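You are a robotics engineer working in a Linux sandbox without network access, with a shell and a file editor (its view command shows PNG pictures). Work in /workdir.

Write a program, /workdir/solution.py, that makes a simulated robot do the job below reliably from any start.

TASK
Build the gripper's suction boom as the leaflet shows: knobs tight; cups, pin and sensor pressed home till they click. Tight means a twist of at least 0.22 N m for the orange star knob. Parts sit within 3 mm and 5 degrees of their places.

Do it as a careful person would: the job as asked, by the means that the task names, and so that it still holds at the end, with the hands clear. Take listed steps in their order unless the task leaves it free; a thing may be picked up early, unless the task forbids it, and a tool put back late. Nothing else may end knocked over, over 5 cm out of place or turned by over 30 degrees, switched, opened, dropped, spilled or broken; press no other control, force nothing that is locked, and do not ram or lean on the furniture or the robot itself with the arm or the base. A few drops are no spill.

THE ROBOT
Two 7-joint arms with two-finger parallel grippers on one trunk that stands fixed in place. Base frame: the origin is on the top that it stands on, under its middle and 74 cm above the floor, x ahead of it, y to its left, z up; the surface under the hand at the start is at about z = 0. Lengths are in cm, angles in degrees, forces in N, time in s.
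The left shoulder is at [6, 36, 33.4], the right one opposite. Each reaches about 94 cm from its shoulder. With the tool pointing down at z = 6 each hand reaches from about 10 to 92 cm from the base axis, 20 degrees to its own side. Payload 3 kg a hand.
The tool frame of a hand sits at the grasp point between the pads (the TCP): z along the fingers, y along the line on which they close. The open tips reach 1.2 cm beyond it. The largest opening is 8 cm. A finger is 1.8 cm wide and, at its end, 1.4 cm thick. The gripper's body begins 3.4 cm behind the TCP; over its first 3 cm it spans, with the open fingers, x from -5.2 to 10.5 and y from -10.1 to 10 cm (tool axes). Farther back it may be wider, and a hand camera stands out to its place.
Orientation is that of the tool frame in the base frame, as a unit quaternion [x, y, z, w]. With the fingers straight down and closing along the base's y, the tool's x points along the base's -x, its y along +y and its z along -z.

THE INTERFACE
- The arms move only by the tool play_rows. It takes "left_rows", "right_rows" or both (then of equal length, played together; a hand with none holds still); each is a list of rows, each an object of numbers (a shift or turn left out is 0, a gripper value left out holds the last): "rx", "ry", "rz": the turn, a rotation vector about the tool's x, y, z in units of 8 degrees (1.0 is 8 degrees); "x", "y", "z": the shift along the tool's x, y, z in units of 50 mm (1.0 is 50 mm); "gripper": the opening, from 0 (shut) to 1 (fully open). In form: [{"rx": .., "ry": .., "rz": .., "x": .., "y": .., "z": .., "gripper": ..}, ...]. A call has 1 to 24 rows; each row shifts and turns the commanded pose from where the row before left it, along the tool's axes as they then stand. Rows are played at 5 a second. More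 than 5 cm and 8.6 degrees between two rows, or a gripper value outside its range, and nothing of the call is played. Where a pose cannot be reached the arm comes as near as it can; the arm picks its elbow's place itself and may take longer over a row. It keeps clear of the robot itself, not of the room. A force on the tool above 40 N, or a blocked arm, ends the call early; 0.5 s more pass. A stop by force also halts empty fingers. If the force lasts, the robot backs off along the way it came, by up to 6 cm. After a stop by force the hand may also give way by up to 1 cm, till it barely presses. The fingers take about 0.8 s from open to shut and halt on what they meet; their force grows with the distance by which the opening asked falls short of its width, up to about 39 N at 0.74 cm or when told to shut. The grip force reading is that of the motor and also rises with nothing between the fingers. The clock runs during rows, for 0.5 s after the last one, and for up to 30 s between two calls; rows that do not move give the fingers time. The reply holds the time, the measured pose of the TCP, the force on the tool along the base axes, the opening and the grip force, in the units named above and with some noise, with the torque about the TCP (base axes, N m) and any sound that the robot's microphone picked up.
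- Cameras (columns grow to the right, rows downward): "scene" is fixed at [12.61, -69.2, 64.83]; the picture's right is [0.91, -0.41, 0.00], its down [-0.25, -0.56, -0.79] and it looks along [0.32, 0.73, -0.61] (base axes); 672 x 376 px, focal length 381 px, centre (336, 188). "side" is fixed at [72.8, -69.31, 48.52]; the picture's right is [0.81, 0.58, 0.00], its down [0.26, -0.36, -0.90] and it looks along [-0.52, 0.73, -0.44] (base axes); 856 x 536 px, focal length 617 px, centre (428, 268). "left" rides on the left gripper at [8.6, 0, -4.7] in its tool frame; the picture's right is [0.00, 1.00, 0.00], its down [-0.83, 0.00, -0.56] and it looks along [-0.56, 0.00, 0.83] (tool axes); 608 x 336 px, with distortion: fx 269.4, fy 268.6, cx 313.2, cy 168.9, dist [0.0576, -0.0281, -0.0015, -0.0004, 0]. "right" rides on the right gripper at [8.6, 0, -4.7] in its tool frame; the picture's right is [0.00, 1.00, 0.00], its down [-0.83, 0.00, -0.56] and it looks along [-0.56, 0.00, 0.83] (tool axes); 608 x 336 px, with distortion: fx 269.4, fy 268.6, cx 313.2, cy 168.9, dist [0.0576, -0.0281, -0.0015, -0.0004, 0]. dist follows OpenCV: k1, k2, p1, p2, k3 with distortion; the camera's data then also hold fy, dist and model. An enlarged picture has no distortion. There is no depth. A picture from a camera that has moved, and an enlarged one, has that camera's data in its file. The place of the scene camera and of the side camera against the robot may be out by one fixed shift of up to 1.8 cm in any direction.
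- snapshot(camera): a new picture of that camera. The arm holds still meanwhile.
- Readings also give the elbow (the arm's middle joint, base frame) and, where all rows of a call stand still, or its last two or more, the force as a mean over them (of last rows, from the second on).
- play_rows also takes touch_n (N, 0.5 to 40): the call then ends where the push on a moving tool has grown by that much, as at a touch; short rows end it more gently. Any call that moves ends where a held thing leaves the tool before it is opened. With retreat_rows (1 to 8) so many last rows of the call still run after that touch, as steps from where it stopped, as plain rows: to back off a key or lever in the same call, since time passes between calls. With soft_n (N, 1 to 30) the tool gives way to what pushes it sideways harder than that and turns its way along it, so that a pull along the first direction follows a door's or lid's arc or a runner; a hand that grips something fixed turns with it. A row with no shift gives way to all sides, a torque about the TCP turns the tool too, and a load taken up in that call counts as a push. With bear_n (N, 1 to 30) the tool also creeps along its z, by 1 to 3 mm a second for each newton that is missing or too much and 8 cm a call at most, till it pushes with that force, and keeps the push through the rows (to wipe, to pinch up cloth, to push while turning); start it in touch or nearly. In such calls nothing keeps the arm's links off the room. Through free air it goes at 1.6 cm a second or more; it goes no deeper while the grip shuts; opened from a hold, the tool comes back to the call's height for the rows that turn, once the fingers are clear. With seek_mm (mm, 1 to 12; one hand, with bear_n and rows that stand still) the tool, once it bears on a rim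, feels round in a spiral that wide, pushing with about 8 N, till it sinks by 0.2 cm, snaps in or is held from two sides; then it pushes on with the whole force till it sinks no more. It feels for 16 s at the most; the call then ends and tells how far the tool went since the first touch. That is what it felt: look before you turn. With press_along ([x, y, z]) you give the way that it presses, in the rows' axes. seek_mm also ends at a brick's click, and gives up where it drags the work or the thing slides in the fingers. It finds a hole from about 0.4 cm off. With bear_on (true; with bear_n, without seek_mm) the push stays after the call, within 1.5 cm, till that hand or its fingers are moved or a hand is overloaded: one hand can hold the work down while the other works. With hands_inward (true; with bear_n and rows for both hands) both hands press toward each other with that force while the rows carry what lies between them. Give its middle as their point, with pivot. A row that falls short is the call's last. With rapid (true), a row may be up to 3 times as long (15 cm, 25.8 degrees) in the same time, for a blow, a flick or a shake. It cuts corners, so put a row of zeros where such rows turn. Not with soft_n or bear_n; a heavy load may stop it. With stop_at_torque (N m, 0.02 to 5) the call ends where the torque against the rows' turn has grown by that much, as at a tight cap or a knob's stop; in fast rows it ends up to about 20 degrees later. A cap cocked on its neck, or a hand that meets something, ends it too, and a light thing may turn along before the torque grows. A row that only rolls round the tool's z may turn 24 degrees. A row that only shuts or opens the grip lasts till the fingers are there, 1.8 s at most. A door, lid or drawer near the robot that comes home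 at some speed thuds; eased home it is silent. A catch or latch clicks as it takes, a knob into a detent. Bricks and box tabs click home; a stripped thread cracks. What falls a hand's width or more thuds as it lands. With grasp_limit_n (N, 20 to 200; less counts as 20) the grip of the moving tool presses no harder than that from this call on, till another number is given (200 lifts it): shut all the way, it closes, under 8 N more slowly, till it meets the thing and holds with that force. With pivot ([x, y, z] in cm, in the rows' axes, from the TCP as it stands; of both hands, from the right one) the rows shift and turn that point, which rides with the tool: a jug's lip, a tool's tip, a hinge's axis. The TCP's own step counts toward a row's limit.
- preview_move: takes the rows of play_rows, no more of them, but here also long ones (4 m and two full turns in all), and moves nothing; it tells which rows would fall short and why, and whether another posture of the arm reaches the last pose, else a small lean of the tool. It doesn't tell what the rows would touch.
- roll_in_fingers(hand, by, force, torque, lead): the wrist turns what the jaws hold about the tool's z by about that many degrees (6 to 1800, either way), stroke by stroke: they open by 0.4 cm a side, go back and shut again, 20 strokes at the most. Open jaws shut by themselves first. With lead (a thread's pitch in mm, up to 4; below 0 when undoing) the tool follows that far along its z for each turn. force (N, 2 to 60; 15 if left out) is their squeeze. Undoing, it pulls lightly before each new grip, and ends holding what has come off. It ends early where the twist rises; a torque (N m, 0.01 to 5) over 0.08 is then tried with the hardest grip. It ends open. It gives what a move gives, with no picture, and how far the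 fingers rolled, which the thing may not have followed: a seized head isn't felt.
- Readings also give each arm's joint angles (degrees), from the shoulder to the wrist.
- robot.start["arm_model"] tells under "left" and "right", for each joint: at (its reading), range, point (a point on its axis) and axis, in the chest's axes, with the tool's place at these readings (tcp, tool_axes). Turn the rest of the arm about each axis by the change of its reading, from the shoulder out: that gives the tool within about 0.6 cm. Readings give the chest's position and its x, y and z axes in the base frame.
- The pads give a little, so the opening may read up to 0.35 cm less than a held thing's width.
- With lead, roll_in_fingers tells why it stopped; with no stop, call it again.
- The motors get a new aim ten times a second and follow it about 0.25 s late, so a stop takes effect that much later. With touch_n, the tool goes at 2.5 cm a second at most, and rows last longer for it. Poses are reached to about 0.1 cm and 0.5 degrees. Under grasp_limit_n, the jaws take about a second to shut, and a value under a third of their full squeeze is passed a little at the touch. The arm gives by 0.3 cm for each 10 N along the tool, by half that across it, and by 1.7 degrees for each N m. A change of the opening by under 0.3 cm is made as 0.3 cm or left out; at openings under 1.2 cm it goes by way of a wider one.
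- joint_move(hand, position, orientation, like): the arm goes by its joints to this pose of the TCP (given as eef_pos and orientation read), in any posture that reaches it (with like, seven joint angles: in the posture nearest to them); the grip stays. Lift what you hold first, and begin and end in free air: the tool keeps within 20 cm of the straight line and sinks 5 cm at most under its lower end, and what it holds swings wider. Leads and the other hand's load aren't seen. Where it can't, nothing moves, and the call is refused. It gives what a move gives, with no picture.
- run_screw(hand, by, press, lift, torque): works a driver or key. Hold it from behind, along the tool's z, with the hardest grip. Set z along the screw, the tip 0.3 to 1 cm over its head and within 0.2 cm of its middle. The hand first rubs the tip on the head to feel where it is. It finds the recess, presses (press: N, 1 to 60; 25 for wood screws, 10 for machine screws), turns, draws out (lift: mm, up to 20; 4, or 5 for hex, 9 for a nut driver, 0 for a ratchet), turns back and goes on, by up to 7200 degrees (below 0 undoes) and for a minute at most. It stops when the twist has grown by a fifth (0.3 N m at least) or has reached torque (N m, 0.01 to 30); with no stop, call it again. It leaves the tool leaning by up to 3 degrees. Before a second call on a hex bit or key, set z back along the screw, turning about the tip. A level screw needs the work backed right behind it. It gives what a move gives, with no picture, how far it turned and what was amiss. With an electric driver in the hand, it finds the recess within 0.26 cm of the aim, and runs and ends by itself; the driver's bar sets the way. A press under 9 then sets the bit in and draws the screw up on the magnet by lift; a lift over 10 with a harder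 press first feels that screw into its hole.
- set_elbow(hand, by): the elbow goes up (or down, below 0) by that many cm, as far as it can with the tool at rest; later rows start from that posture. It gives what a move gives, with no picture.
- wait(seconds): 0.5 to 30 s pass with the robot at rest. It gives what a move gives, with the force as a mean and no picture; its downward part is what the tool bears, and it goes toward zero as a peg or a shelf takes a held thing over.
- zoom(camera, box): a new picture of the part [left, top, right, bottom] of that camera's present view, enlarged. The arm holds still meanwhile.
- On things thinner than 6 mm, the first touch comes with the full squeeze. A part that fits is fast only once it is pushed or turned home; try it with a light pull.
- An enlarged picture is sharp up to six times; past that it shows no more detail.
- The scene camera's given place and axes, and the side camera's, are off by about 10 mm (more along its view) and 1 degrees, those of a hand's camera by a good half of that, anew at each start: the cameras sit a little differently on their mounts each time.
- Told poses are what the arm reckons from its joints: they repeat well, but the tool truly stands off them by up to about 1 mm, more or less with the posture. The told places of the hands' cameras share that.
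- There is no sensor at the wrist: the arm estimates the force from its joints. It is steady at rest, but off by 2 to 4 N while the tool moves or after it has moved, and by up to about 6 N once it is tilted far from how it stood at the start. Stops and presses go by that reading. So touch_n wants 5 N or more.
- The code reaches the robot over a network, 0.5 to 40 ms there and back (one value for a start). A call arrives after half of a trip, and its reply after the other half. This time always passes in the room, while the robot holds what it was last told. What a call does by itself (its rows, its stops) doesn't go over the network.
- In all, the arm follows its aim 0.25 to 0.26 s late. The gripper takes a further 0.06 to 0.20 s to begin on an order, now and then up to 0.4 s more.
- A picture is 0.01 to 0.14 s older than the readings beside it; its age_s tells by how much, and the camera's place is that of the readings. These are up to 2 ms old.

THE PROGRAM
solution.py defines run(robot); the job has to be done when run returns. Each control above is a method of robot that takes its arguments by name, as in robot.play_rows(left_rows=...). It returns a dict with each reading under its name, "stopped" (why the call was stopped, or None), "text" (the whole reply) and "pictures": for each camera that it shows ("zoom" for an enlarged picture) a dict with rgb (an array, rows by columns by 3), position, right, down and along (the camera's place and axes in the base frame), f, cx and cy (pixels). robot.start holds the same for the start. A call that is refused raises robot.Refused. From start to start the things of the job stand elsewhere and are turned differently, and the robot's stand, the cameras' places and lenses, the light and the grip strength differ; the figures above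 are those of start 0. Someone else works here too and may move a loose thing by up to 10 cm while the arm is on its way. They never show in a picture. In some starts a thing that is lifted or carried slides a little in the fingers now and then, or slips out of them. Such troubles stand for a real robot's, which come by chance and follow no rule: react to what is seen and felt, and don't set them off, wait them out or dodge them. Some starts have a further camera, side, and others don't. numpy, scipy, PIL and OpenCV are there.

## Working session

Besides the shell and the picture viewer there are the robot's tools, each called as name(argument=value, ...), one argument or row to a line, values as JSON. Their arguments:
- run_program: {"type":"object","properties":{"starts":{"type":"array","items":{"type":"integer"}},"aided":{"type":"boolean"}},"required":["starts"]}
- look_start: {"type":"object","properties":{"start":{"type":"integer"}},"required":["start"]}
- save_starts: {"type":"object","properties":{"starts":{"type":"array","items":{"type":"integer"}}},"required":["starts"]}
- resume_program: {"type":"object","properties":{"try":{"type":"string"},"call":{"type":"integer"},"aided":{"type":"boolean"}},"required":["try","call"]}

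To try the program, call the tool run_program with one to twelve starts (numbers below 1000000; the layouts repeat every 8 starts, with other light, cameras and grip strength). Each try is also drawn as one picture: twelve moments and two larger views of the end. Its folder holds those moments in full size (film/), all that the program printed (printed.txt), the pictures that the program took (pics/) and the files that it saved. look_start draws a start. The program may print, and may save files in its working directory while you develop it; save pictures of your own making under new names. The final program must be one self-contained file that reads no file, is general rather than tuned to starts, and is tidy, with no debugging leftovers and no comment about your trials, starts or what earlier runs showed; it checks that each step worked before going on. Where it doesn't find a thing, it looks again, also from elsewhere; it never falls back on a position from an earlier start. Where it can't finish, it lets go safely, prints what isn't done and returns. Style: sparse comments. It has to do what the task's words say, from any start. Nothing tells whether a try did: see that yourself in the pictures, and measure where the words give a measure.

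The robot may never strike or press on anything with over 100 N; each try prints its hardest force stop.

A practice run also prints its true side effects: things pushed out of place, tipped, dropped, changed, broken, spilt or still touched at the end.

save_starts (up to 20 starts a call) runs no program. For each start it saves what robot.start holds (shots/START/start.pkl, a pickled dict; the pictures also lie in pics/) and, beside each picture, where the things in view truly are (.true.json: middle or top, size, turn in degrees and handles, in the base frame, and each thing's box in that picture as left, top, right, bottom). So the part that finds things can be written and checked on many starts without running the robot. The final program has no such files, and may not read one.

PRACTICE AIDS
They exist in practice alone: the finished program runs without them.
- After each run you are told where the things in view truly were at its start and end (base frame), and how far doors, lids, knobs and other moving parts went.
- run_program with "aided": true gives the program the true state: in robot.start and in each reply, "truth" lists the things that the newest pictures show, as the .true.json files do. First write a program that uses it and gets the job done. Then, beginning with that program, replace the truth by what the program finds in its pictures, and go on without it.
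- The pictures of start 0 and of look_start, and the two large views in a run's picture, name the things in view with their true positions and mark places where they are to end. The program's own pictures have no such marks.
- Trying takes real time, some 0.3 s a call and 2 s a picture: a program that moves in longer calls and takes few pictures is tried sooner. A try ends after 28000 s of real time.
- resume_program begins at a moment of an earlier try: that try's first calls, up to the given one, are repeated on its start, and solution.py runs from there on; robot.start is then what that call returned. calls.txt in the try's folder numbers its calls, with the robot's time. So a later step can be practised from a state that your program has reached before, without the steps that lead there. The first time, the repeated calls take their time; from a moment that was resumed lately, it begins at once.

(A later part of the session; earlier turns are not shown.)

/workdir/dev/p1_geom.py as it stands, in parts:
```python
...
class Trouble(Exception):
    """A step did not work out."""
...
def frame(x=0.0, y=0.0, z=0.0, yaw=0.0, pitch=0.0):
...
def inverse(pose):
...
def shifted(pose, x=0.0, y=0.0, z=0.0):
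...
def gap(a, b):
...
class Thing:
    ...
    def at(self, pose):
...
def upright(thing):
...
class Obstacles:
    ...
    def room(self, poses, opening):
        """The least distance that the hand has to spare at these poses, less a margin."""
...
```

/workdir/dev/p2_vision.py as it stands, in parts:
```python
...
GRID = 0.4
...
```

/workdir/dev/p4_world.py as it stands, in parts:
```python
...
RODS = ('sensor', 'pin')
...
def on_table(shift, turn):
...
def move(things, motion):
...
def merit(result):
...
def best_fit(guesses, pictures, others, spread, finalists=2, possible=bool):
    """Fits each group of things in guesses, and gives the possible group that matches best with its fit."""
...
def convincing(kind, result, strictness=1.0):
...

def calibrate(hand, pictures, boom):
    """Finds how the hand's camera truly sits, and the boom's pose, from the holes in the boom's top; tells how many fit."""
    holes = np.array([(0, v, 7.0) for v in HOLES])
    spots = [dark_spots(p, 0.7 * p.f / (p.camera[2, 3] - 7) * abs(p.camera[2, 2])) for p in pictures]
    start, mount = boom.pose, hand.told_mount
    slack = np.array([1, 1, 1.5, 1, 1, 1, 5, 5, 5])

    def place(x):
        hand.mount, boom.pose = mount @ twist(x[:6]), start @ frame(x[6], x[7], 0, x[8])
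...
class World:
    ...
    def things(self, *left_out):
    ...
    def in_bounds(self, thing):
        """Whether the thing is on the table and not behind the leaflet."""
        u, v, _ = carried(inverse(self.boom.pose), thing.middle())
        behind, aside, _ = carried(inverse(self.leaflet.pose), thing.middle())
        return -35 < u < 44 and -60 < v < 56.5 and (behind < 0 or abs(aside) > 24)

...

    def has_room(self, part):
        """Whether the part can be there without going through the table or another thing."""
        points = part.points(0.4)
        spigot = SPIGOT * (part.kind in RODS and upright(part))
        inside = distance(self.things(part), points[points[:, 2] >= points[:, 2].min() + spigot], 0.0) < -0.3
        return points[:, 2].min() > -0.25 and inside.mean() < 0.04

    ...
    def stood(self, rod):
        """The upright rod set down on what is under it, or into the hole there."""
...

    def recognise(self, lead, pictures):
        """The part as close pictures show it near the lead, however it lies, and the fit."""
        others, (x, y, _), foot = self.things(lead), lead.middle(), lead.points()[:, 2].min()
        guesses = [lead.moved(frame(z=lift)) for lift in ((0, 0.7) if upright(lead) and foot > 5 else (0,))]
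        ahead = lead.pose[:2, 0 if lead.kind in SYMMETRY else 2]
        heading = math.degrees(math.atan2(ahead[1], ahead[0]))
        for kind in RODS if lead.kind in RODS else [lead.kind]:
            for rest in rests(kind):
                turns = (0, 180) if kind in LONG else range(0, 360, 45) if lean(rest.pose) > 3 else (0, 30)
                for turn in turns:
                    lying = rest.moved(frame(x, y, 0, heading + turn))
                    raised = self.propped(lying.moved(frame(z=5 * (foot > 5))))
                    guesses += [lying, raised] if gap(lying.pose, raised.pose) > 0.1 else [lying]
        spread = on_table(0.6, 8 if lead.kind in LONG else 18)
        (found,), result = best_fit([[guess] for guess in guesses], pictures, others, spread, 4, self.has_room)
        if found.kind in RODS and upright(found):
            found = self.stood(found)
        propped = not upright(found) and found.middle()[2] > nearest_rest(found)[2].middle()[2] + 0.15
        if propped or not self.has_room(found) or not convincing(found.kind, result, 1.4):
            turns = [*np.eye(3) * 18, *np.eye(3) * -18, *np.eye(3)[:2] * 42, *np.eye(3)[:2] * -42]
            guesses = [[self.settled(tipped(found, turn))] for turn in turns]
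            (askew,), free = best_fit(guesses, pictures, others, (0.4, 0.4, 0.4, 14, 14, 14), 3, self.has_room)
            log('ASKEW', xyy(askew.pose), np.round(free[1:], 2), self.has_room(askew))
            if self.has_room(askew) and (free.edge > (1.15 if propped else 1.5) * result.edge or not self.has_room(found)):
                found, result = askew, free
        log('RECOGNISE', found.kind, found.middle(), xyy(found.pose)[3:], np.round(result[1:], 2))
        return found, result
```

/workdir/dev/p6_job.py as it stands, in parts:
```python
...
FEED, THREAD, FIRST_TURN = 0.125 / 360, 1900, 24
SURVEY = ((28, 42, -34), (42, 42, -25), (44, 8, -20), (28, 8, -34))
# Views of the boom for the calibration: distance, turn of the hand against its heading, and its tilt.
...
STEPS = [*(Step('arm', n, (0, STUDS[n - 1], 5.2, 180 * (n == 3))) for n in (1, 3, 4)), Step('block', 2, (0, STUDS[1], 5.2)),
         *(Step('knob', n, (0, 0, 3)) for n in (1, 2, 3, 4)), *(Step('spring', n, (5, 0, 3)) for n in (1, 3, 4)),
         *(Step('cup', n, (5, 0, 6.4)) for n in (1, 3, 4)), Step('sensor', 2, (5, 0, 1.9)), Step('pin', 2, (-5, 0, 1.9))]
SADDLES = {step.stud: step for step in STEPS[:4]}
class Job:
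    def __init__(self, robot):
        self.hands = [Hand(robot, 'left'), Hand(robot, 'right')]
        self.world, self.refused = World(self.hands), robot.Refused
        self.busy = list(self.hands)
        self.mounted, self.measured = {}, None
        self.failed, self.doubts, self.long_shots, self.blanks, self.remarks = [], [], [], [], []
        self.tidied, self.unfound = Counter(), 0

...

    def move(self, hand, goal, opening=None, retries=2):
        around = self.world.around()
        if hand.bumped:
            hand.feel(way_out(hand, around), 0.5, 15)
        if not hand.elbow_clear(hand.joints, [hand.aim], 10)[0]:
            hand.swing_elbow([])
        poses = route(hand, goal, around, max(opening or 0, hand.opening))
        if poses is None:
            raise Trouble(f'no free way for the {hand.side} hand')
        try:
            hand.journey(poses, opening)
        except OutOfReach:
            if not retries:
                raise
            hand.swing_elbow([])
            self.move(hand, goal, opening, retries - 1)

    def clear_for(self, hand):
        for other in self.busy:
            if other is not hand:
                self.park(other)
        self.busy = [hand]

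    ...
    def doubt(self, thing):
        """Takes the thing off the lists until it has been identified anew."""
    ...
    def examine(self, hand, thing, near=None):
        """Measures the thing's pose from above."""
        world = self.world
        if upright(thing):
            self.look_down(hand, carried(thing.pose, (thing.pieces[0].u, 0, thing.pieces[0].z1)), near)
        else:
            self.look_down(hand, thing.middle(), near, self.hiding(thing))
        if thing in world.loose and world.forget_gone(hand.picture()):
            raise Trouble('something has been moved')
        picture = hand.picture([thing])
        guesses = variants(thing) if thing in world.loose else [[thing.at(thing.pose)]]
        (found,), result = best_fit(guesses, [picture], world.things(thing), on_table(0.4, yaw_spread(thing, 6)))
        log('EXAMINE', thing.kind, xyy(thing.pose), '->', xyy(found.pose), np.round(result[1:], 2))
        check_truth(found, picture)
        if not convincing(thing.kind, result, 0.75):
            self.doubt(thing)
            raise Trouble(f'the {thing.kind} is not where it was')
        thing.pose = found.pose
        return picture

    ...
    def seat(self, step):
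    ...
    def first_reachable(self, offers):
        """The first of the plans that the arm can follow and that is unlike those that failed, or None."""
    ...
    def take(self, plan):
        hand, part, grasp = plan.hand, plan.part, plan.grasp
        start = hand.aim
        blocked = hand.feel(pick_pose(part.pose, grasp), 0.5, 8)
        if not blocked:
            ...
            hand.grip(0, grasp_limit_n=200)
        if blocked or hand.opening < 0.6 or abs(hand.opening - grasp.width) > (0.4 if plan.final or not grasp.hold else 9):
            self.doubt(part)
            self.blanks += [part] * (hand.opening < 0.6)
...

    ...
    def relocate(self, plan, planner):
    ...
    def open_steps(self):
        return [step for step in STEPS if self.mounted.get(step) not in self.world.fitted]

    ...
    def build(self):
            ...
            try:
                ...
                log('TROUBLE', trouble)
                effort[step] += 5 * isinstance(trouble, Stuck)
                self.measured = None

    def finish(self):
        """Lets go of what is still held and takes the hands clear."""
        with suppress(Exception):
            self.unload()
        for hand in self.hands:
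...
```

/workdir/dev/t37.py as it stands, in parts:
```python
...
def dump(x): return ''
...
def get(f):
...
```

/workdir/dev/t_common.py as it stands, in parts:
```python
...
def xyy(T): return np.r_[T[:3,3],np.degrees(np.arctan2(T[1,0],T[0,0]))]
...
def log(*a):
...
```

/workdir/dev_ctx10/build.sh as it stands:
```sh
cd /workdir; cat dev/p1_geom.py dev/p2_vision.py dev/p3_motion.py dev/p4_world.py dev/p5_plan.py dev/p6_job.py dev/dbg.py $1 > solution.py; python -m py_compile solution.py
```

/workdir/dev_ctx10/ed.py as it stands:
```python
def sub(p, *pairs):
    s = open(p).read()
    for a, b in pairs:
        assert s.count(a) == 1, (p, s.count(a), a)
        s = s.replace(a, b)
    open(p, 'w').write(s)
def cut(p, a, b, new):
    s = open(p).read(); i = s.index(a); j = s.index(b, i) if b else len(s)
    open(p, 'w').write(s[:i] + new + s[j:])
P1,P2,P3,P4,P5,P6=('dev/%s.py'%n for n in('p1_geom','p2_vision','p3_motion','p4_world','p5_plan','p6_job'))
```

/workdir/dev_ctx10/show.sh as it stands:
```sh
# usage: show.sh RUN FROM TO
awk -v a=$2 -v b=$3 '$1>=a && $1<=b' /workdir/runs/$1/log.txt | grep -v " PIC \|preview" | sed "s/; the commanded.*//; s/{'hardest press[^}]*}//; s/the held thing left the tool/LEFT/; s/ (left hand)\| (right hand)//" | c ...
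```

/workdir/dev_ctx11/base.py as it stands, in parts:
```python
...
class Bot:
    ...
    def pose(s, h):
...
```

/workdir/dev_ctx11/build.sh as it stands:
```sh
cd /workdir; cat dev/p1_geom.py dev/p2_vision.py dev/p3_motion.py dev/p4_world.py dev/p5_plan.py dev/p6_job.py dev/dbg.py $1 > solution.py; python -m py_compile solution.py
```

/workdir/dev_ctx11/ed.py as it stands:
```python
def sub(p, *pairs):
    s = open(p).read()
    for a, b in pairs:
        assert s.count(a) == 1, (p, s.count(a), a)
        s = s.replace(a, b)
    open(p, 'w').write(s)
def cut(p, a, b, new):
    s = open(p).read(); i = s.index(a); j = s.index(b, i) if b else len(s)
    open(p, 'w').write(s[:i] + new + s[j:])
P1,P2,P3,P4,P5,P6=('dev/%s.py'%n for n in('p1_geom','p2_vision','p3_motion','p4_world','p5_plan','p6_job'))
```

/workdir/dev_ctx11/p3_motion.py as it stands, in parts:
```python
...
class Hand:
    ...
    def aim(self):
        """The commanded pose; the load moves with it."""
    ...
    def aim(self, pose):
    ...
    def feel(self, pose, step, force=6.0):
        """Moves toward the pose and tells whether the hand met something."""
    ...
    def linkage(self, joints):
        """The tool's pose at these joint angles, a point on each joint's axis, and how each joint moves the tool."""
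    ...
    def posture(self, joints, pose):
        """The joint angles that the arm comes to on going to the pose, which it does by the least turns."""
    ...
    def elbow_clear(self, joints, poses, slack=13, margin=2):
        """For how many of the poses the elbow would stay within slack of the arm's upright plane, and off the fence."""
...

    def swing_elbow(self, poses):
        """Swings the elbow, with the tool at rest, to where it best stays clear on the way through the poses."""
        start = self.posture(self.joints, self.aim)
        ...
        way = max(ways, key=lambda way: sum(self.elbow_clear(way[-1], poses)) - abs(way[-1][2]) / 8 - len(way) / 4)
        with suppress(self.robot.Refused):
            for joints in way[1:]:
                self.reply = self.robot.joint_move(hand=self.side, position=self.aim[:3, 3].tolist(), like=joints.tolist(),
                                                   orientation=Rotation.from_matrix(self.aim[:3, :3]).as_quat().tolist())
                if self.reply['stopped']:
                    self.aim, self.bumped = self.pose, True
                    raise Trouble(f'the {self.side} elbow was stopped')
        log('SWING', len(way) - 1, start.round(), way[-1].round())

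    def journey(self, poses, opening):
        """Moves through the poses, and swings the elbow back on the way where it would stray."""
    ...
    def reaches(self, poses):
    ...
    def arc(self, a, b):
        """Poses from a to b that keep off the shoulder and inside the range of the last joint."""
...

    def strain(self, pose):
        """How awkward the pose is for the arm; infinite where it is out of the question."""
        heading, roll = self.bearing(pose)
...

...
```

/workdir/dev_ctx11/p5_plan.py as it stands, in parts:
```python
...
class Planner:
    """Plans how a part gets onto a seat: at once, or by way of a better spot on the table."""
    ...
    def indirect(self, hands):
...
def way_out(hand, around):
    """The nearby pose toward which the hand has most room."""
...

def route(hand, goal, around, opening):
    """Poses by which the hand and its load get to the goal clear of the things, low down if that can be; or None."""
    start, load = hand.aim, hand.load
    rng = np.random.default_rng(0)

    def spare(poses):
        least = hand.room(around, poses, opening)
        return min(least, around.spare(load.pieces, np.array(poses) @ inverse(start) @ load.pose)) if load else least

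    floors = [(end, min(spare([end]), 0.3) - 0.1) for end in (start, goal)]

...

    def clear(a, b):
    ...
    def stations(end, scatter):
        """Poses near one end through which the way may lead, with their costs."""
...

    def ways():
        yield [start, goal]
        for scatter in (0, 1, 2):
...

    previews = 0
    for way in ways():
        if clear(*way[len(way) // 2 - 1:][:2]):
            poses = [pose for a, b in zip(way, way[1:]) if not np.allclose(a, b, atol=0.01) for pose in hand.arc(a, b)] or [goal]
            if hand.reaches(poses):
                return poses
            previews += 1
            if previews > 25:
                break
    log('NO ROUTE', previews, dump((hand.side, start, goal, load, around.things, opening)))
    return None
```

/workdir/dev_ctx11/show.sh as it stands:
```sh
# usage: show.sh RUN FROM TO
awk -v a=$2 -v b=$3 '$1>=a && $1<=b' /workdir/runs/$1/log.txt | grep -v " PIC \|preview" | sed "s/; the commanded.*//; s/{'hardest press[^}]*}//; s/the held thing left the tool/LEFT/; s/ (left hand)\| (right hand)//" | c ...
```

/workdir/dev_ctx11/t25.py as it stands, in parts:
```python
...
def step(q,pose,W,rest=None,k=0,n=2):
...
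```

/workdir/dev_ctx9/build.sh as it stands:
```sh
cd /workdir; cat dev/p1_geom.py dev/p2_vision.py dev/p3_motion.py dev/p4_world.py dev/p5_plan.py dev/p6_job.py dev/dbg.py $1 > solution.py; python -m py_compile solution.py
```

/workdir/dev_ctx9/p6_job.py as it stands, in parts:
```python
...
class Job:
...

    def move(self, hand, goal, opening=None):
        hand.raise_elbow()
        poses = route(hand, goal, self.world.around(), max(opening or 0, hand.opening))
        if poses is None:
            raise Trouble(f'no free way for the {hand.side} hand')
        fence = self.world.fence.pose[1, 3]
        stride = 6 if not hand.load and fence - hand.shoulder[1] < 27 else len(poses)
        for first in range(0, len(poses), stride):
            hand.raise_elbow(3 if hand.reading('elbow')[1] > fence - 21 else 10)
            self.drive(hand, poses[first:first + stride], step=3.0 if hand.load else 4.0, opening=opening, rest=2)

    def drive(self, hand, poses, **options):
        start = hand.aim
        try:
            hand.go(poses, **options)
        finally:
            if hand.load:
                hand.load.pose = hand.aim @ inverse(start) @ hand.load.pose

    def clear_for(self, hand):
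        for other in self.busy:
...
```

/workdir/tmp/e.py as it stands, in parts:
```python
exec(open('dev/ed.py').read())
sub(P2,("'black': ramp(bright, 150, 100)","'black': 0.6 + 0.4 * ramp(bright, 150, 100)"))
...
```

View /workdir/tmp/v.png

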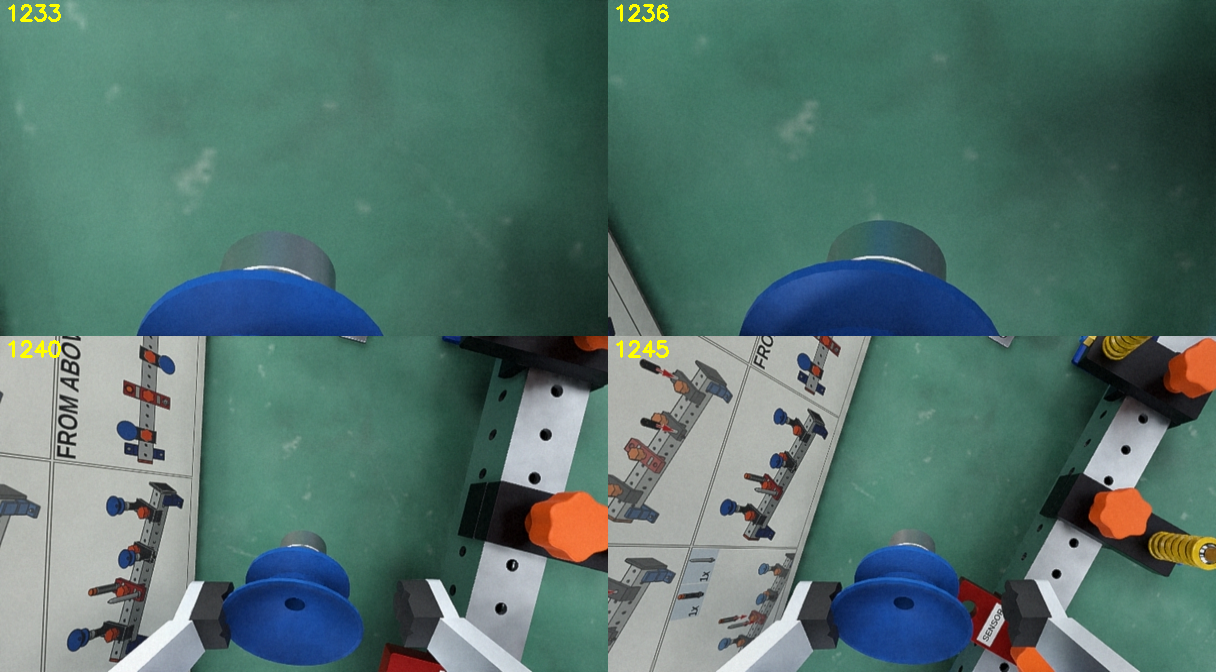

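```bash
cd /workdir; sh dev/show.sh 041_start64 315 440 190 | grep -v "JM\|truth err.*xx\|    [lr] [0-9]*  \[" | head -50; sed -n 232,290p dev/p2_vision.py
```

```text
315 398 EXAMINE block [ 25.26 -25.31   0.    -0.49   0.  ] -> [  25.33  -25.19   -0.   -179.43    0.  ] [ 0.27  0.51 63.51]
315 398     truth err [-5.87 -0.09  0.  ] yaw 179.6 tilt 0 vs 0.0
319 403 BOOM [30.    3.    0.    0.05  0.  ] [0.01 0.04 0.  ] [ 0.76  1.   63.28]
323 408 EXAMINE block [  25.33  -25.19   -0.   -179.43    0.  ] -> [  25.36  -25.19    0.   -179.33    0.  ] [ 0.27  0.51 63.51]
323 408     truth err [-5.84 -0.09  0.  ] yaw 179.7 tilt 0 vs 0.0
324 408 PLAN block left mount 4.22 [ 3.5   2.9   3.6   0.   12.    0.    0.    0.44] mount 0 lean 12 12 [0. 0. 1.] [30.    8.54  5.2   0.05  0.  ]
328 412 SWING 3 [44. 43. 21. 87. 16. 70. 54.] [63. 42. -3. 86. 32. 74. 46.]
331 419 LAST [-0.02  0.01] [ 0.21  0.43 50.46]
331 419     truth err [-5.87 -0.08  0.  ] yaw 179.6 tilt 0 vs 0.0
333 423    l 12 {'touch_n': 8} [21.85, -25.26, 2.94] yaw -179 lean 12 F [0.4, -0.7, -1.9] Tz 0.23 op 4.99 0.0 E [20 12 50] sw 16 q3 22  
335 426    l 3 {'grasp_limit_n': 200} [21.84, -25.26, 2.93] yaw -179 lean 12 F [0.4, -0.8, -1.9] Tz 0.21 op 0.0 27.0 E [20 12 50] sw 16 q3 22  
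337 429 TROUBLE the block was not gripped
349 451 ASKEW [  27.48  -25.      1.25 -178.07   14.36] [  0.22   0.6  181.54] True
349 451 RECOGNISE block [ 27.07 -25.18   2.13] [-179.43    0.  ] [  0.28   0.57 156.89]
349 451     truth err [-4.11 -0.08  0.  ] yaw 179.6 tilt 0 vs 0.0
349 451 ENTER block [ 27.07 -25.18   2.13] None False
358 486 EXAMINE block [  27.09  -25.18    0.   -179.43    0.  ] -> [  27.08  -25.16    0.   -179.46    0.  ] [ 0.34  0.69 63.51]
358 486     truth err [-4.12 -0.06  0.  ] yaw 179.5 tilt 0 vs 0.0
359 486 PLAN block left stage 10.42 [ -1.9    3.     0.3   75.   -12.     0.     0.     3.48] drag -14 lean 18 18 [0. 0. 1.] [  25.67  -24.66    0.   -179.46    0.  ]
362 500 LAST [-0.  0.] [ 0.21  0.57 54.81]
362 500     truth err [-4.12 -0.06  0.  ] yaw 179.7 tilt 0 vs 0.0
364 504    l 15 {'touch_n': 8} [27.89, -24.29, 4.96] yaw -101 lean 18 F [-0.5, -2.1, -0.2] Tz 0.09 op 0.26 0.0 E [25 13 46] sw 30 q3 35  
365 507    l 10 {'bear_n': 9, 'bear_on': True} [27.85, -24.21, 4.69] yaw -101 lean 18 F [-0.4, 0.2, 9.2] Tz 0.12 op 0.22 0.0 E [25 13 46] sw 30 q3 34  
366 510    l 11 {'bear_n': 9, 'bear_on': True} [26.55, -23.76, 4.68] yaw -101 lean 18 F [2.7, -3.9, 5.9] Tz 0.07 op 0.26 0.2 E [25 13 47] sw 30 q3 35  
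372 516 SWING 5 [ 40.  48.  37.  91. -23.  69. -19.] [ 70.  40.  -1.  91.   6.  66. -36.]
376 521 EXAMINE block [  25.69  -24.63    0.   -179.31    0.  ] -> [  25.8   -24.69    0.   -179.47    0.  ] [ 0.35  0.69 63.51]
376 521     truth err [-4.1   0.01  0.  ] yaw 179.5 tilt 0 vs 0.0
380 526 BOOM [30.    3.04  0.    0.05  0.  ] [-0.01 -0.05  0.  ] [ 0.76  1.   62.72]
384 530 EXAMINE block [  25.8   -24.69    0.   -179.47    0.  ] -> [  25.8   -24.69    0.   -179.49    0.  ] [ 0.34  0.69 63.51]
384 530     truth err [-4.1   0.01  0.  ] yaw 179.5 tilt 0 vs 0.0
385 530 PLAN block left mount 3.69 [ 3.5   2.9   3.6   0.   12.    0.    0.    0.44] mount 0 lean 12 12 [0. 0. 1.] [29.98  8.5   5.2   0.05  0.  ]
389 538 LAST [ 0.03 -0.01] [ 0.25  0.67 50.46]
389 538     truth err [-4.07  0.    0.  ] yaw 179.5 tilt 0 vs 0.0
391 542    l 13 {'touch_n': 8} [22.37, -24.76, 2.93] yaw -180 lean 12 F [-0.2, -2.7, 0.5] Tz -0.04 op 5.01 0.1 E [19 12 51] sw 11 q3 16  
393 545    l 3 {'grasp_limit_n': 200} [22.36, -24.72, 2.92] yaw -179 lean 12 F [-0.3, -2.4, -0.8] Tz -0.03 op 0.0 24.7 E [19 12 51] sw 11 q3 16  
395 548 TROUBLE the block was not gripped
403 562 SWING 2 [-24. -40.  12. 110.   8. 108. -11.] [ -5. -38.   3. 111.   2. 107.  -2.]
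410 578 ASKEW [ 25.74 -24.42   6.2  174.13  54.13] [  0.24   0.53 143.26] True
410 578 RECOGNISE block [ 26.9  -24.7    2.13] [-179.46    0.  ] [  0.29   0.61 156.89]
410 578     truth err [-2.98 -0.    0.  ] yaw 179.5 tilt 0 vs 0.0
410 578 LONG SHOT True 2
417 601 LEADS block [(1.0, [29.9, -24.7, 2.1], 0), (0.66, [29.7, -24.7, 0.9], 0), (0.59, [34.2, -24.7, 0.9], 0), (0.58, [25.8, -24.7, 2.1], 0), (0.56, [26.2, -24.8, 0.9], 0), (0.55, [29.2, -
427 620 SWING 4 [  8.  -8.  35. 156. -15.  60. -22.] [ 41.  -7.   1. 156. -20.  62. -18.]
430 626 RECOGNISE block [ 29.88 -24.69   2.13] [0.42 0.  ] [  0.55   0.87 156.31]
430 626     truth err [-0.04  0.01  0.  ] yaw -0.6 tilt 0 vs 0.0
430 626 ENTER block [ 29.88 -24.69   2.13] None False
439 651 EXAMINE block [ 29.86 -24.69   0.     0.42   0.  ] -> [ 29.84 -24.67   0.     0.54   0.  ] [ 0.7   0.98 63.51]
439 651     truth err [-0.06  0.03  0.  ] yaw -0.5 tilt 0 vs 0.0
440 651 PLAN block left stage 11.31 [  0.    3.    0.3 270.  -12.    0.    0.    3. ] drag -14 lean 18 18 [0. 0. 1.] [ 25.34 -24.71   0.     0.54   0.  ]
    return Fit(motion[0], float(edge), float(colour), sum(t.length for t in templates))


GRID = 0.4
XS, YS = np.arange(4, 70, GRID), np.arange(-66, 74, GRID)


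def ground_map(pictures, images, known, heights):
    """The mean of the pictures' images over each place of the table at these heights, leaving out the known things."""
    cells = np.stack(np.meshgrid(XS, YS, heights, indexing='ij'), -1).reshape(len(XS), -1, 3)
    total, count = np.zeros((2, *cells.shape[:2]), np.float32)
    for picture, image in zip(pictures, images):
        pixels = picture.project(cells)
        valid = sample(1 - picture.silhouette([*picture.fingers, *known], 1).astype(np.float32), pixels)
        valid *= ((pixels > 0) & (pixels < picture.size - 1)).all(2)
        total += valid * sample(image, pixels)
        count += valid
    total, count = (sums.reshape(len(XS), len(YS), -1).sum(2) for sums in (total, count))
    return total / np.maximum(count, len(heights) / 2)


def peaks_of(scores, least):
    peaks = np.argwhere((scores >= cv2.dilate(scores, np.ones((7, 7)))) & (scores > least))
    return sorted(peaks, key=lambda peak: -scores[tuple(peak)])


def sightings(thing, colour, pictures, known, yaws, least):
    """Poses on the table where the pictures, less the known things, have a patch of the thing's colour and form."""
    points = carried(thing.pose, paint(thing.pieces, GRID / 2)[colour])
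    share = ground_map(pictures, [picture.colour(colour) for picture in pictures], known, [np.percentile(points[:, 2], 75)])
    half = math.ceil(np.abs(points[:, :2]).max() * 1.2 / GRID) + 5
    scores = []
    for yaw in yaws:
        body = np.zeros((2 * half + 1, 2 * half + 1), np.float32)
        body[tuple(np.round(carried(frame(yaw=yaw), points)[:, :2] / GRID).astype(int).T + half)] = 1
        halo = cv2.dilate(body, np.ones((7, 7))) - cv2.dilate(body, np.ones((3, 3)))
        scores.append(cv2.filter2D(share, -1, body / body.sum() - 0.8 * halo / halo.sum(), borderType=cv2.BORDER_CONSTANT))
    best, turn = np.max(scores, 0), np.argmax(scores, 0)
    return [(float(best[i, j]), frame(XS[i], YS[j], 0, yaws[turn[i, j]]) @ thing.pose) for i, j in peaks_of(best, least)]


def posts(pictures, known, level):
    """Poses at that level where something slim stands, of whatever colour."""
    def streaks(picture):
        rgb = np.ascontiguousarray(picture.rgb)
        contrast = np.abs(np.log((rgb + 12.0) / (cv2.medianBlur(rgb, 25) + 12.0))).max(2)
        return cv2.GaussianBlur(ramp(contrast, 0.15, 0.45).astype(np.float32), (0, 0), 2)

    share = ground_map(pictures, map(streaks, pictures), known, level + np.linspace(1.3, 8.3, 6))
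    share -= cv2.blur(share, (15, 15))
    poses = (frame(XS[i], YS[j], level) for i, j in peaks_of(share, 0.1))
    return (pose for pose in poses if distance(known, pose[:3, 3] + np.outer(range(3, 10), UP)).min() > 0.6)


def stands_out(thing, colour, pictures, others):
    """Whether the thing's colour sets it off from the free ground round it."""
    body, ring, area = [], [], 0
    for picture in pictures:
        free = ~picture.silhouette([*picture.fingers, *others], 2)
```

View /workdir/start0/pics/000_side.png

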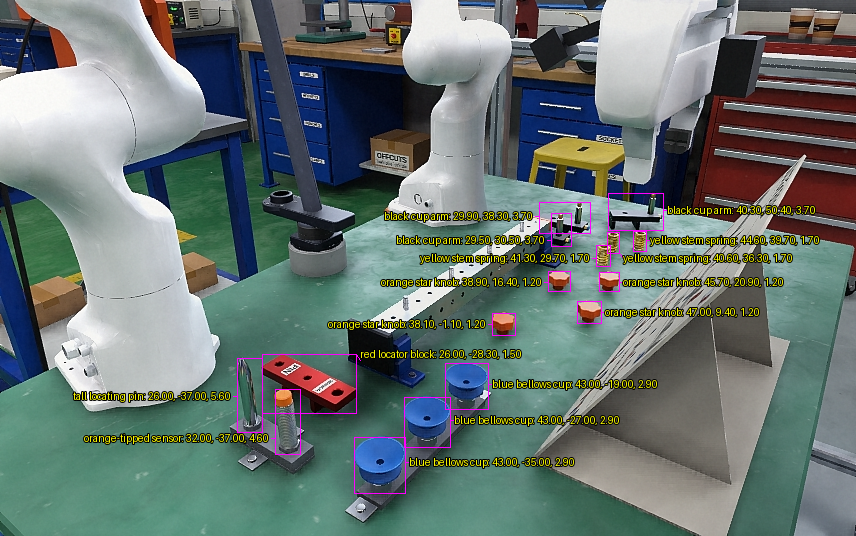

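```bash
cd /workdir; rm -rf dev_ctx12; cp -r dev dev_ctx12; cat > tmp/e1.py <<'E'
exec(open('dev/ed.py').read())
sub(P2,("np.arange(4, 70, GRID)","np.arange(4, 80, GRID)"))
sub(P4,("return -35 < u < 44 and","return -35 < u < 53 and"),
("""    def recognise(self, lead, pictures):
""",'''    def shifted_match(self, part, result, pictures, others):
        """A saddle's outline also fits some way along its length; gives the part and its fit where it matches best."""
        if part.kind in ('arm', 'block') and result.colour < 0.85:
            guesses = [[part.at(part.pose @ frame(shift))] for shift in (-6, -4, -2, 2, 4, 6)]
            (other,), better = best_fit(guesses, pictures, others, on_table(0.6, 3))
            if merit(better) > 1.25 * merit(result) and gap(part.pose, other.pose) > 1:
                log('SHIFTED', xyy(part.pose), xyy(other.pose), np.round(result[1:], 2), np.round(better[1:], 2))
                return other, better
        return part, result

    def recognise(self, lead, pictures):
'''),
("""        if found.kind in RODS and upright(found):
            found = self.stood(found)
""","""        found, result = shifted_match(found, result, pictures, others)
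        if found.kind in RODS and upright(found):
            found = self.stood(found)
"""))
s=open(P4).read(); i=s.index('    def shifted_match'); j=s.index('    def recognise')
body=s[i:j]; s=s[:i]+s[j:]
body='\n'.join(l[4:] for l in body.split('\n')).replace('(self, part','(part')+'\n'
s=s.replace('def calibrate(hand',body+'def calibrate(hand'); open(P4,'w').write(s)
sub(P3,("""        with suppress(self.robot.Refused):
            for joints in way[1:]:
                self.reply = self.robot.joint_move(hand=self.side, position=self.aim[:3, 3].tolist(), like=joints.tolist(),
                                                   orientation=Rotation.from_matrix(self.aim[:3, :3]).as_quat().tolist())
                if self.reply['stopped']:
                    self.aim, self.bumped = self.pose, True
                    raise Trouble(f'the {self.side} elbow was stopped')
""","""        with suppress(self.robot.Refused):
            for joints in way[1:]:
                self.take_posture(joints, self.aim)
"""),
("""    def swing_elbow(self, poses):
""","""    def take_posture(self, joints, pose):
        self.reply = self.robot.joint_move(hand=self.side, position=pose[:3, 3].tolist(), like=joints.tolist(),
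                                           orientation=Rotation.from_matrix(pose[:3, :3]).as_quat().tolist())
        if self.reply['stopped']:
            self.aim, self.bumped = self.pose, True
            raise Trouble(f'the {self.side} arm was stopped')
        self.aim = pose

    def swing_elbow(self, poses):
"""),
("""    def strain(self, pose):
""",'''    def room_with_load(self, around, poses, opening):
        least, load = self.room(around, poses, opening), self.load
        return min(least, around.spare(load.pieces, np.array(poses) @ inverse(self.aim) @ load.pose)) if load else least

    def strain(self, pose):
'''))
sub(P5,("""    start, load = hand.aim, hand.load
    rng = np.random.default_rng(0)

    def spare(poses):
        least = hand.room(around, poses, opening)
        return min(least, around.spare(load.pieces, np.array(poses) @ inverse(start) @ load.pose)) if load else least
""","""    start, rng = hand.aim, np.random.default_rng()

    def spare(poses):
        return hand.room_with_load(around, poses, opening)
"""),
("dump((hand.side, start, goal, load, around.things, opening))","dump((hand.side, start, goal, hand.load, around.things, opening))"),
("""def route(hand, goal""",'''def easier_posture(hand, around):
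    """Joint angles nearby, with their pose, at which the hand has more room or the arm is less cramped; or None."""
    start, (low, high) = hand.joints, hand.model['range'].T
    tool, points, _ = hand.linkage(start)
    limit = max(hand.elbow_limit - 2, points[3, 1] + 0.1)

    def pose_at(joints):
        return hand.linkage(joints)[0] @ inverse(tool) @ hand.aim

    def spare(postures):
        return hand.room_with_load(around, [pose_at(joints) for joints in postures], hand.opening)

    def ease(joints):
        twisted = abs(joints[2]) + abs(joints[4]) + 2 * max(0, 25 - joints[5])
        return 2 * min(1.5, spare([joints])) - min(9, hand.strain(pose_at(joints))) - twisted / 25

    options = np.clip(start + np.random.default_rng().normal(0, 6, (300, 7)), low + 3, high - 3)
    for score, joints in sorted(((ease(joints), joints) for joints in options), key=lambda option: -option[0]):
        if score < ease(start) + 0.8:
            break
        if spare(np.linspace(start, joints, 16)) > min(0.6, spare([start])) - 0.1 and hand.linkage(joints)[1][3, 1] < limit:
            return joints, pose_at(joints)
    return None


def route(hand, goal'''),
("""    previews = 0
    for way in ways():
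        if clear(*way[len(way) // 2 - 1:][:2]):
            poses = [pose for a, b in zip(way, way[1:]) if not np.allclose(a, b, atol=0.01) for pose in hand.arc(a, b)] or [goal]
            if hand.reaches(poses):
                return poses
            previews += 1
            if previews > 25:
                break
    log('NO ROUTE', previews, dump""","""    def tries():
        if clear(start, goal):
            yield [start, goal]
        for scatter in (0, 1, 2):
            pairs = sorted(product(list(stations(start, scatter)), list(stations(goal, scatter))),
                           key=lambda pair: pair[0][0] + pair[1][0])
            yield from islice(([start, a, b, goal] for (_, a), (_, b) in pairs[:150] if clear(a, b)), 10)

    for way in tries():
        poses = [pose for a, b in zip(way, way[1:]) if not np.allclose(a, b, atol=0.01) for pose in hand.arc(a, b)] or [goal]
        if hand.reaches(poses):
            return poses
    log('NO ROUTE', dump"""))
cut(P5,"    def ways():\n        yield [start, goal]","    def tries():","")
sub(P5,("def tries():","def ways():"),("for way in tries():","for way in ways():"))
cut(P6,"    def move(self, hand, goal","    def clear_for",'''    def move(self, hand, goal, opening=None):
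        around = self.world.around()
        for _ in range(4):
            if hand.bumped:
                hand.feel(way_out(hand, around), 0.5, 15)
            if not hand.elbow_clear(hand.joints, [hand.aim], 10)[0]:
                hand.swing_elbow([])
            if poses := route(hand, goal, around, max(opening or 0, hand.opening)):
                with suppress(OutOfReach):
                    return hand.journey(poses, opening)
                hand.swing_elbow([])
            elif posture := easier_posture(hand, around):
                log('LOOSEN', hand.joints, posture[0])
                with suppress(self.refused):
                    hand.take_posture(*posture)
            else:
                break
        raise Trouble(f'no free way for the {hand.side} hand')

''')
sub(P6,("""        if not convincing(thing.kind, result, 0.75):
            self.doubt(thing)
            raise Trouble(f'the {thing.kind} is not where it was')
""","""        astray = thing in world.loose and shifted_match(found, result, [picture], world.things(thing))[0] is not found
        if astray or not convincing(thing.kind, result, 0.75):
            self.doubt(thing)
            raise Trouble(f'the {thing.kind} is not where it was')
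"""),
("""        if blocked or hand.opening < 0.6 or abs(hand.opening - grasp.width) > (0.4 if plan.final or not grasp.hold else 9):
""","""        amiss = not -SQUASH.get(part.kind, 0) - 0.4 < hand.opening - grasp.width < 0.4
        if blocked or hand.opening < 0.6 or amiss and (plan.final or not grasp.hold):
"""),
("SURVEY = (","SQUASH = {'cup': 1.8}\nSURVEY = ("),
("self.mounted, self.measured = {}, None","self.steps, self.mounted, self.measured = list(STEPS), {}, None"),
("return [step for step in STEPS if self.mounted","return [step for step in self.steps if self.mounted"),
("""                effort[step] += 5 * isinstance(trouble, Stuck)
                self.measured = None
""","""                self.measured = None
                if isinstance(trouble, Stuck):
                    effort[step] += 5
                    if step.kind in RODS:
                        self.steps[-2:] = reversed(self.steps[-2:])
"""))
E
python tmp/e1.py; cat > dev/x14.py <<'E'

# cups are first set down on the table; only stud 1 and 3
_survey = Job.survey
def survey(self):
    _survey(self)
    self.steps = [s for s in STEPS if s.stud in (1, 3)] 
    for cup in [t for t in self.world.loose if t.kind == 'cup'][:3]:
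        planner = lambda: Planner(self.hands, self.world, cup, shifted(self.seat(SADDLES[3]), z=6))
        with suppress(Trouble):
            self.relocate(self.first_reachable(planner().indirect(self.hands)), planner)
Job.survey = survey
E
sh dev/build.sh dev/x14.py; cat >> dev/t37.py <<'E'
    if r is None:
        q=np.array([60,20,0,110,0,65,0.]) if h.side=='right' else np.array([0,20,0,110,0,65,0.])
        for k in range(12): q=h.posture(q,start)
        for k in range(3):
            h.reply[h.side+'_joint angles']=q; t=time.time(); e=easier_posture(h,around); print(q,e and (e[0],xyy(e[1])),time.time()-t)
            if not e: break
            q,h.aim=e; r=route(h,goal,around,opening); print('route',r and len(r))
E
export OMP_NUM_THREADS=1 OPENBLAS_NUM_THREADS=1; python dev/t37.py runs/041_start65/d0761.pkl runs/041_start61/d1644.pkl runs/041_start62/d1876.pkl | grep -v '^[0-9]* [0-9.i]'
```

```text
runs/041_start65/d0761.pkl right None
start [  24.967   23.474   15.496 -105.265] [62.415 72.309 15.496  2.427 -0.039  0.069] 0.316013984002161 -0.4449951171875 (22.287163855811553, 15.117822252086635, 36.20661367920522) 23.631301775481422 53.71314783074675
goal [ 35.99 -35.99  62.   180.  ] [29.99  0.   62.    0.   -0.   -0.  ] 0.09 2.05 (27.190000008800002, -35.99, 82.7) 86.61708953995709 53.651842469508395
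NO ROUTE 
route None 0.1331949234008789
[ 67.488  25.852   5.12  110.56   -3.277  43.794  -0.281] (array([ 58.665,  18.095,  -0.189, 109.026,  -0.015,  43.989,  -2.84 ]), array([  40.071,   19.535,   25.197, -118.634])) 0.10716867446899414
route 14
[ 58.665  18.095  -0.189 109.026  -0.015  43.989  -2.84 ] None 0.10534143447875977
runs/041_start61/d1644.pkl left None
start [  24.053    8.185   12.77  -179.996] [ 33.168 -57.025  12.77   57.027   8.338  -5.447] 0.8659982663731352 2.05 (15.704955320254891, 15.544811727971133, 32.31643406931028) 56.38703182358608 22.67611023130944
goal [ 36.  36.  62. 180.] [30.    -0.019 62.     0.019  0.    -0.   ] 0.09003819718492735 2.05 (27.200000497688848, 36.002933333167434, 82.7) 93.02617931357408 53.65579345270917
route 22 0.2744412422180176
runs/041_start62/d1876.pkl left None
start [  35.985   36.023   61.995 -179.999] [29.985  0.024 61.995 -0.023 -0.069  0.034] 0.08995355812778012 2.05 (27.19707683270548, 36.044038828721874, 82.69972323920625) 93.05894875753086 53.65439443224599
goal [  36.958   51.338   35.114 -160.   ] [34.545 26.342 35.114 -6.342  3.756 33.792] 0.07731668842957902 -0.72568359375 (41.28428924204057, 52.05379660653995, 57.175300317454365) 101.39936420037787 45.4661849735251
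NO ROUTE 
route None 0.25449562072753906
[ -0.037 -38.072  -0.022 110.732   0.056 107.373  -0.035] None 0.0918891429901123
```

run_program(
  starts=[67,68],
  aided=true,
)

```text
start 67: the program ran to its end; ended at 1112 s after 708 calls; force stops 0; side effects: none; picture: runs/042_start67/film.png
truly, at the start (base frame, cm): black cup arm middle [30.3, 40.5, 3.7], turned -93.0 degrees; yellow stem spring middle [46.1, 37.7, 1.7], turned -50.0 degrees; black cup arm middle [25.5, 50.2, 3.7], turned -94.0 degrees; yellow stem spring middle [34.1, 46.9, 1.7], turned -63.0 degrees; black cup arm middle [31.4, 58.1, 3.7], turned -64.0 degrees; yellow stem spring middle [40.6, 54.6, 1.7], turned -107.0 degrees; red locator block middle [15.3, -15.1, 1.5], turned -105.0 degrees; blue bellows cup middle [43.0, -9.0, 2.9], turned -90.0 degrees; blue bellows cup middle [43.0, -17.0, 2.9], turned -90.0 degrees; blue bellows cup middle [43.0, -25.0, 2.9], turned -90.0 degrees; tall locating pin middle [26.0, -27.0, 5.6], turned -90.0 degrees; orange-tipped sensor middle [32.0, -27.0, 4.6], turned -90.0 degrees; orange star knob middle [35.3, 24.3, 1.2], turned -90.0 degrees; orange star knob middle [42.4, 26.4, 1.2], turned -52.0 degrees; orange star knob middle [45.8, 20.2, 1.2], turned -69.0 degrees; orange star knob middle [46.4, 10.3, 1.2], turned -108.0 degrees
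truly, at the end (base frame, cm): black cup arm middle [30.3, 40.5, 3.7], turned -93.0 degrees; yellow stem spring middle [25.0, 7.5, 9.9], turned -155.0 degrees; black cup arm middle [27.7, 7.5, 8.9], turned 90.0 degrees; yellow stem spring middle [34.1, 46.9, 1.7], turned -63.0 degrees; black cup arm middle [32.3, 29.5, 8.9], turned -90.0 degrees; yellow stem spring middle [35.0, 29.5, 9.9], turned -138.0 degrees; red locator block middle [15.3, -15.1, 1.5], turned -105.0 degrees; blue bellows cup middle [25.0, 7.5, 13.7], turned -29.0 degrees; blue bellows cup middle [35.0, 29.5, 13.7], turned -91.0 degrees; blue bellows cup middle [18.0, -1.0, 2.1], turned -120.0 degrees; tall locating pin middle [26.0, -27.0, 5.6], turned -90.0 degrees; orange-tipped sensor middle [32.0, -27.0, 4.6], turned -90.0 degrees; orange star knob middle [30.0, 7.5, 9.4], turned 86.0 degrees; orange star knob middle [42.4, 26.4, 1.2], turned -52.0 degrees; orange star knob middle [45.8, 20.2, 1.2], turned -69.0 degrees; orange star knob middle [30.0, 29.5, 9.4], turned 27.0 degrees
The boom is built.

start 68: the program ran to its end; ended at 1319 s after 926 calls; force stops 0; side effects: none; picture: runs/042_start68/film.png
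truly, at the start (base frame, cm): black cup arm middle [25.9, 38.2, 3.7], turned -96.0 degrees; yellow stem spring middle [42.8, 29.1, 1.7], turned -74.0 degrees; black cup arm middle [29.2, 44.0, 3.7], turned -90.0 degrees; yellow stem spring middle [35.6, 35.2, 1.7], turned -80.0 degrees; black cup arm middle [19.2, 49.9, 3.7], turned -97.0 degrees; yellow stem spring middle [40.9, 38.5, 1.7], turned -127.0 degrees; red locator block middle [26.1, -22.2, 1.5], turned -111.0 degrees; blue bellows cup middle [43.0, -14.0, 2.9], turned -90.0 degrees; blue bellows cup middle [43.0, -22.0, 2.9], turned -90.0 degrees; blue bellows cup middle [43.0, -30.0, 2.9], turned -90.0 degrees; tall locating pin middle [26.0, -32.0, 5.6], turned -90.0 degrees; orange-tipped sensor middle [32.0, -32.0, 4.6], turned -90.0 degrees; orange star knob middle [38.1, 16.6, 1.2], turned -110.0 degrees; orange star knob middle [38.8, 5.2, 1.2], turned -73.0 degrees; orange star knob middle [41.2, 22.8, 1.2], turned -118.0 degrees; orange star knob middle [33.9, -1.9, 1.2], turned -117.0 degrees
truly, at the end (base frame, cm): black cup arm middle [27.7, 2.4, 8.9], turned 90.0 degrees; yellow stem spring middle [42.8, 29.1, 1.7], turned -74.0 degrees; black cup arm middle [32.3, 24.5, 8.9], turned -91.0 degrees; yellow stem spring middle [25.0, 2.4, 9.9], turned -109.0 degrees; black cup arm middle [19.2, 49.9, 3.7], turned -97.0 degrees; yellow stem spring middle [35.0, 24.4, 9.9], turned -143.0 degrees; red locator block middle [26.1, -22.2, 1.5], turned -111.0 degrees; blue bellows cup middle [35.0, 24.5, 13.7], turned -44.0 degrees; blue bellows cup middle [25.0, 2.4, 13.7], turned -96.0 degrees; blue bellows cup middle [45.8, -2.0, 2.1], turned -120.0 degrees; tall locating pin middle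 [26.0, -32.0, 5.6], turned -90.0 degrees; orange-tipped sensor middle [32.0, -32.0, 4.6], turned -90.0 degrees; orange star knob middle [38.1, 16.6, 1.2], turned -110.0 degrees; orange star knob middle [38.8, 5.2, 1.2], turned -73.0 degrees; orange star knob middle [30.0, 2.5, 9.4], turned -158.0 degrees; orange star knob middle [30.0, 24.5, 9.4], turned -95.0 degrees
The boom is built.
```

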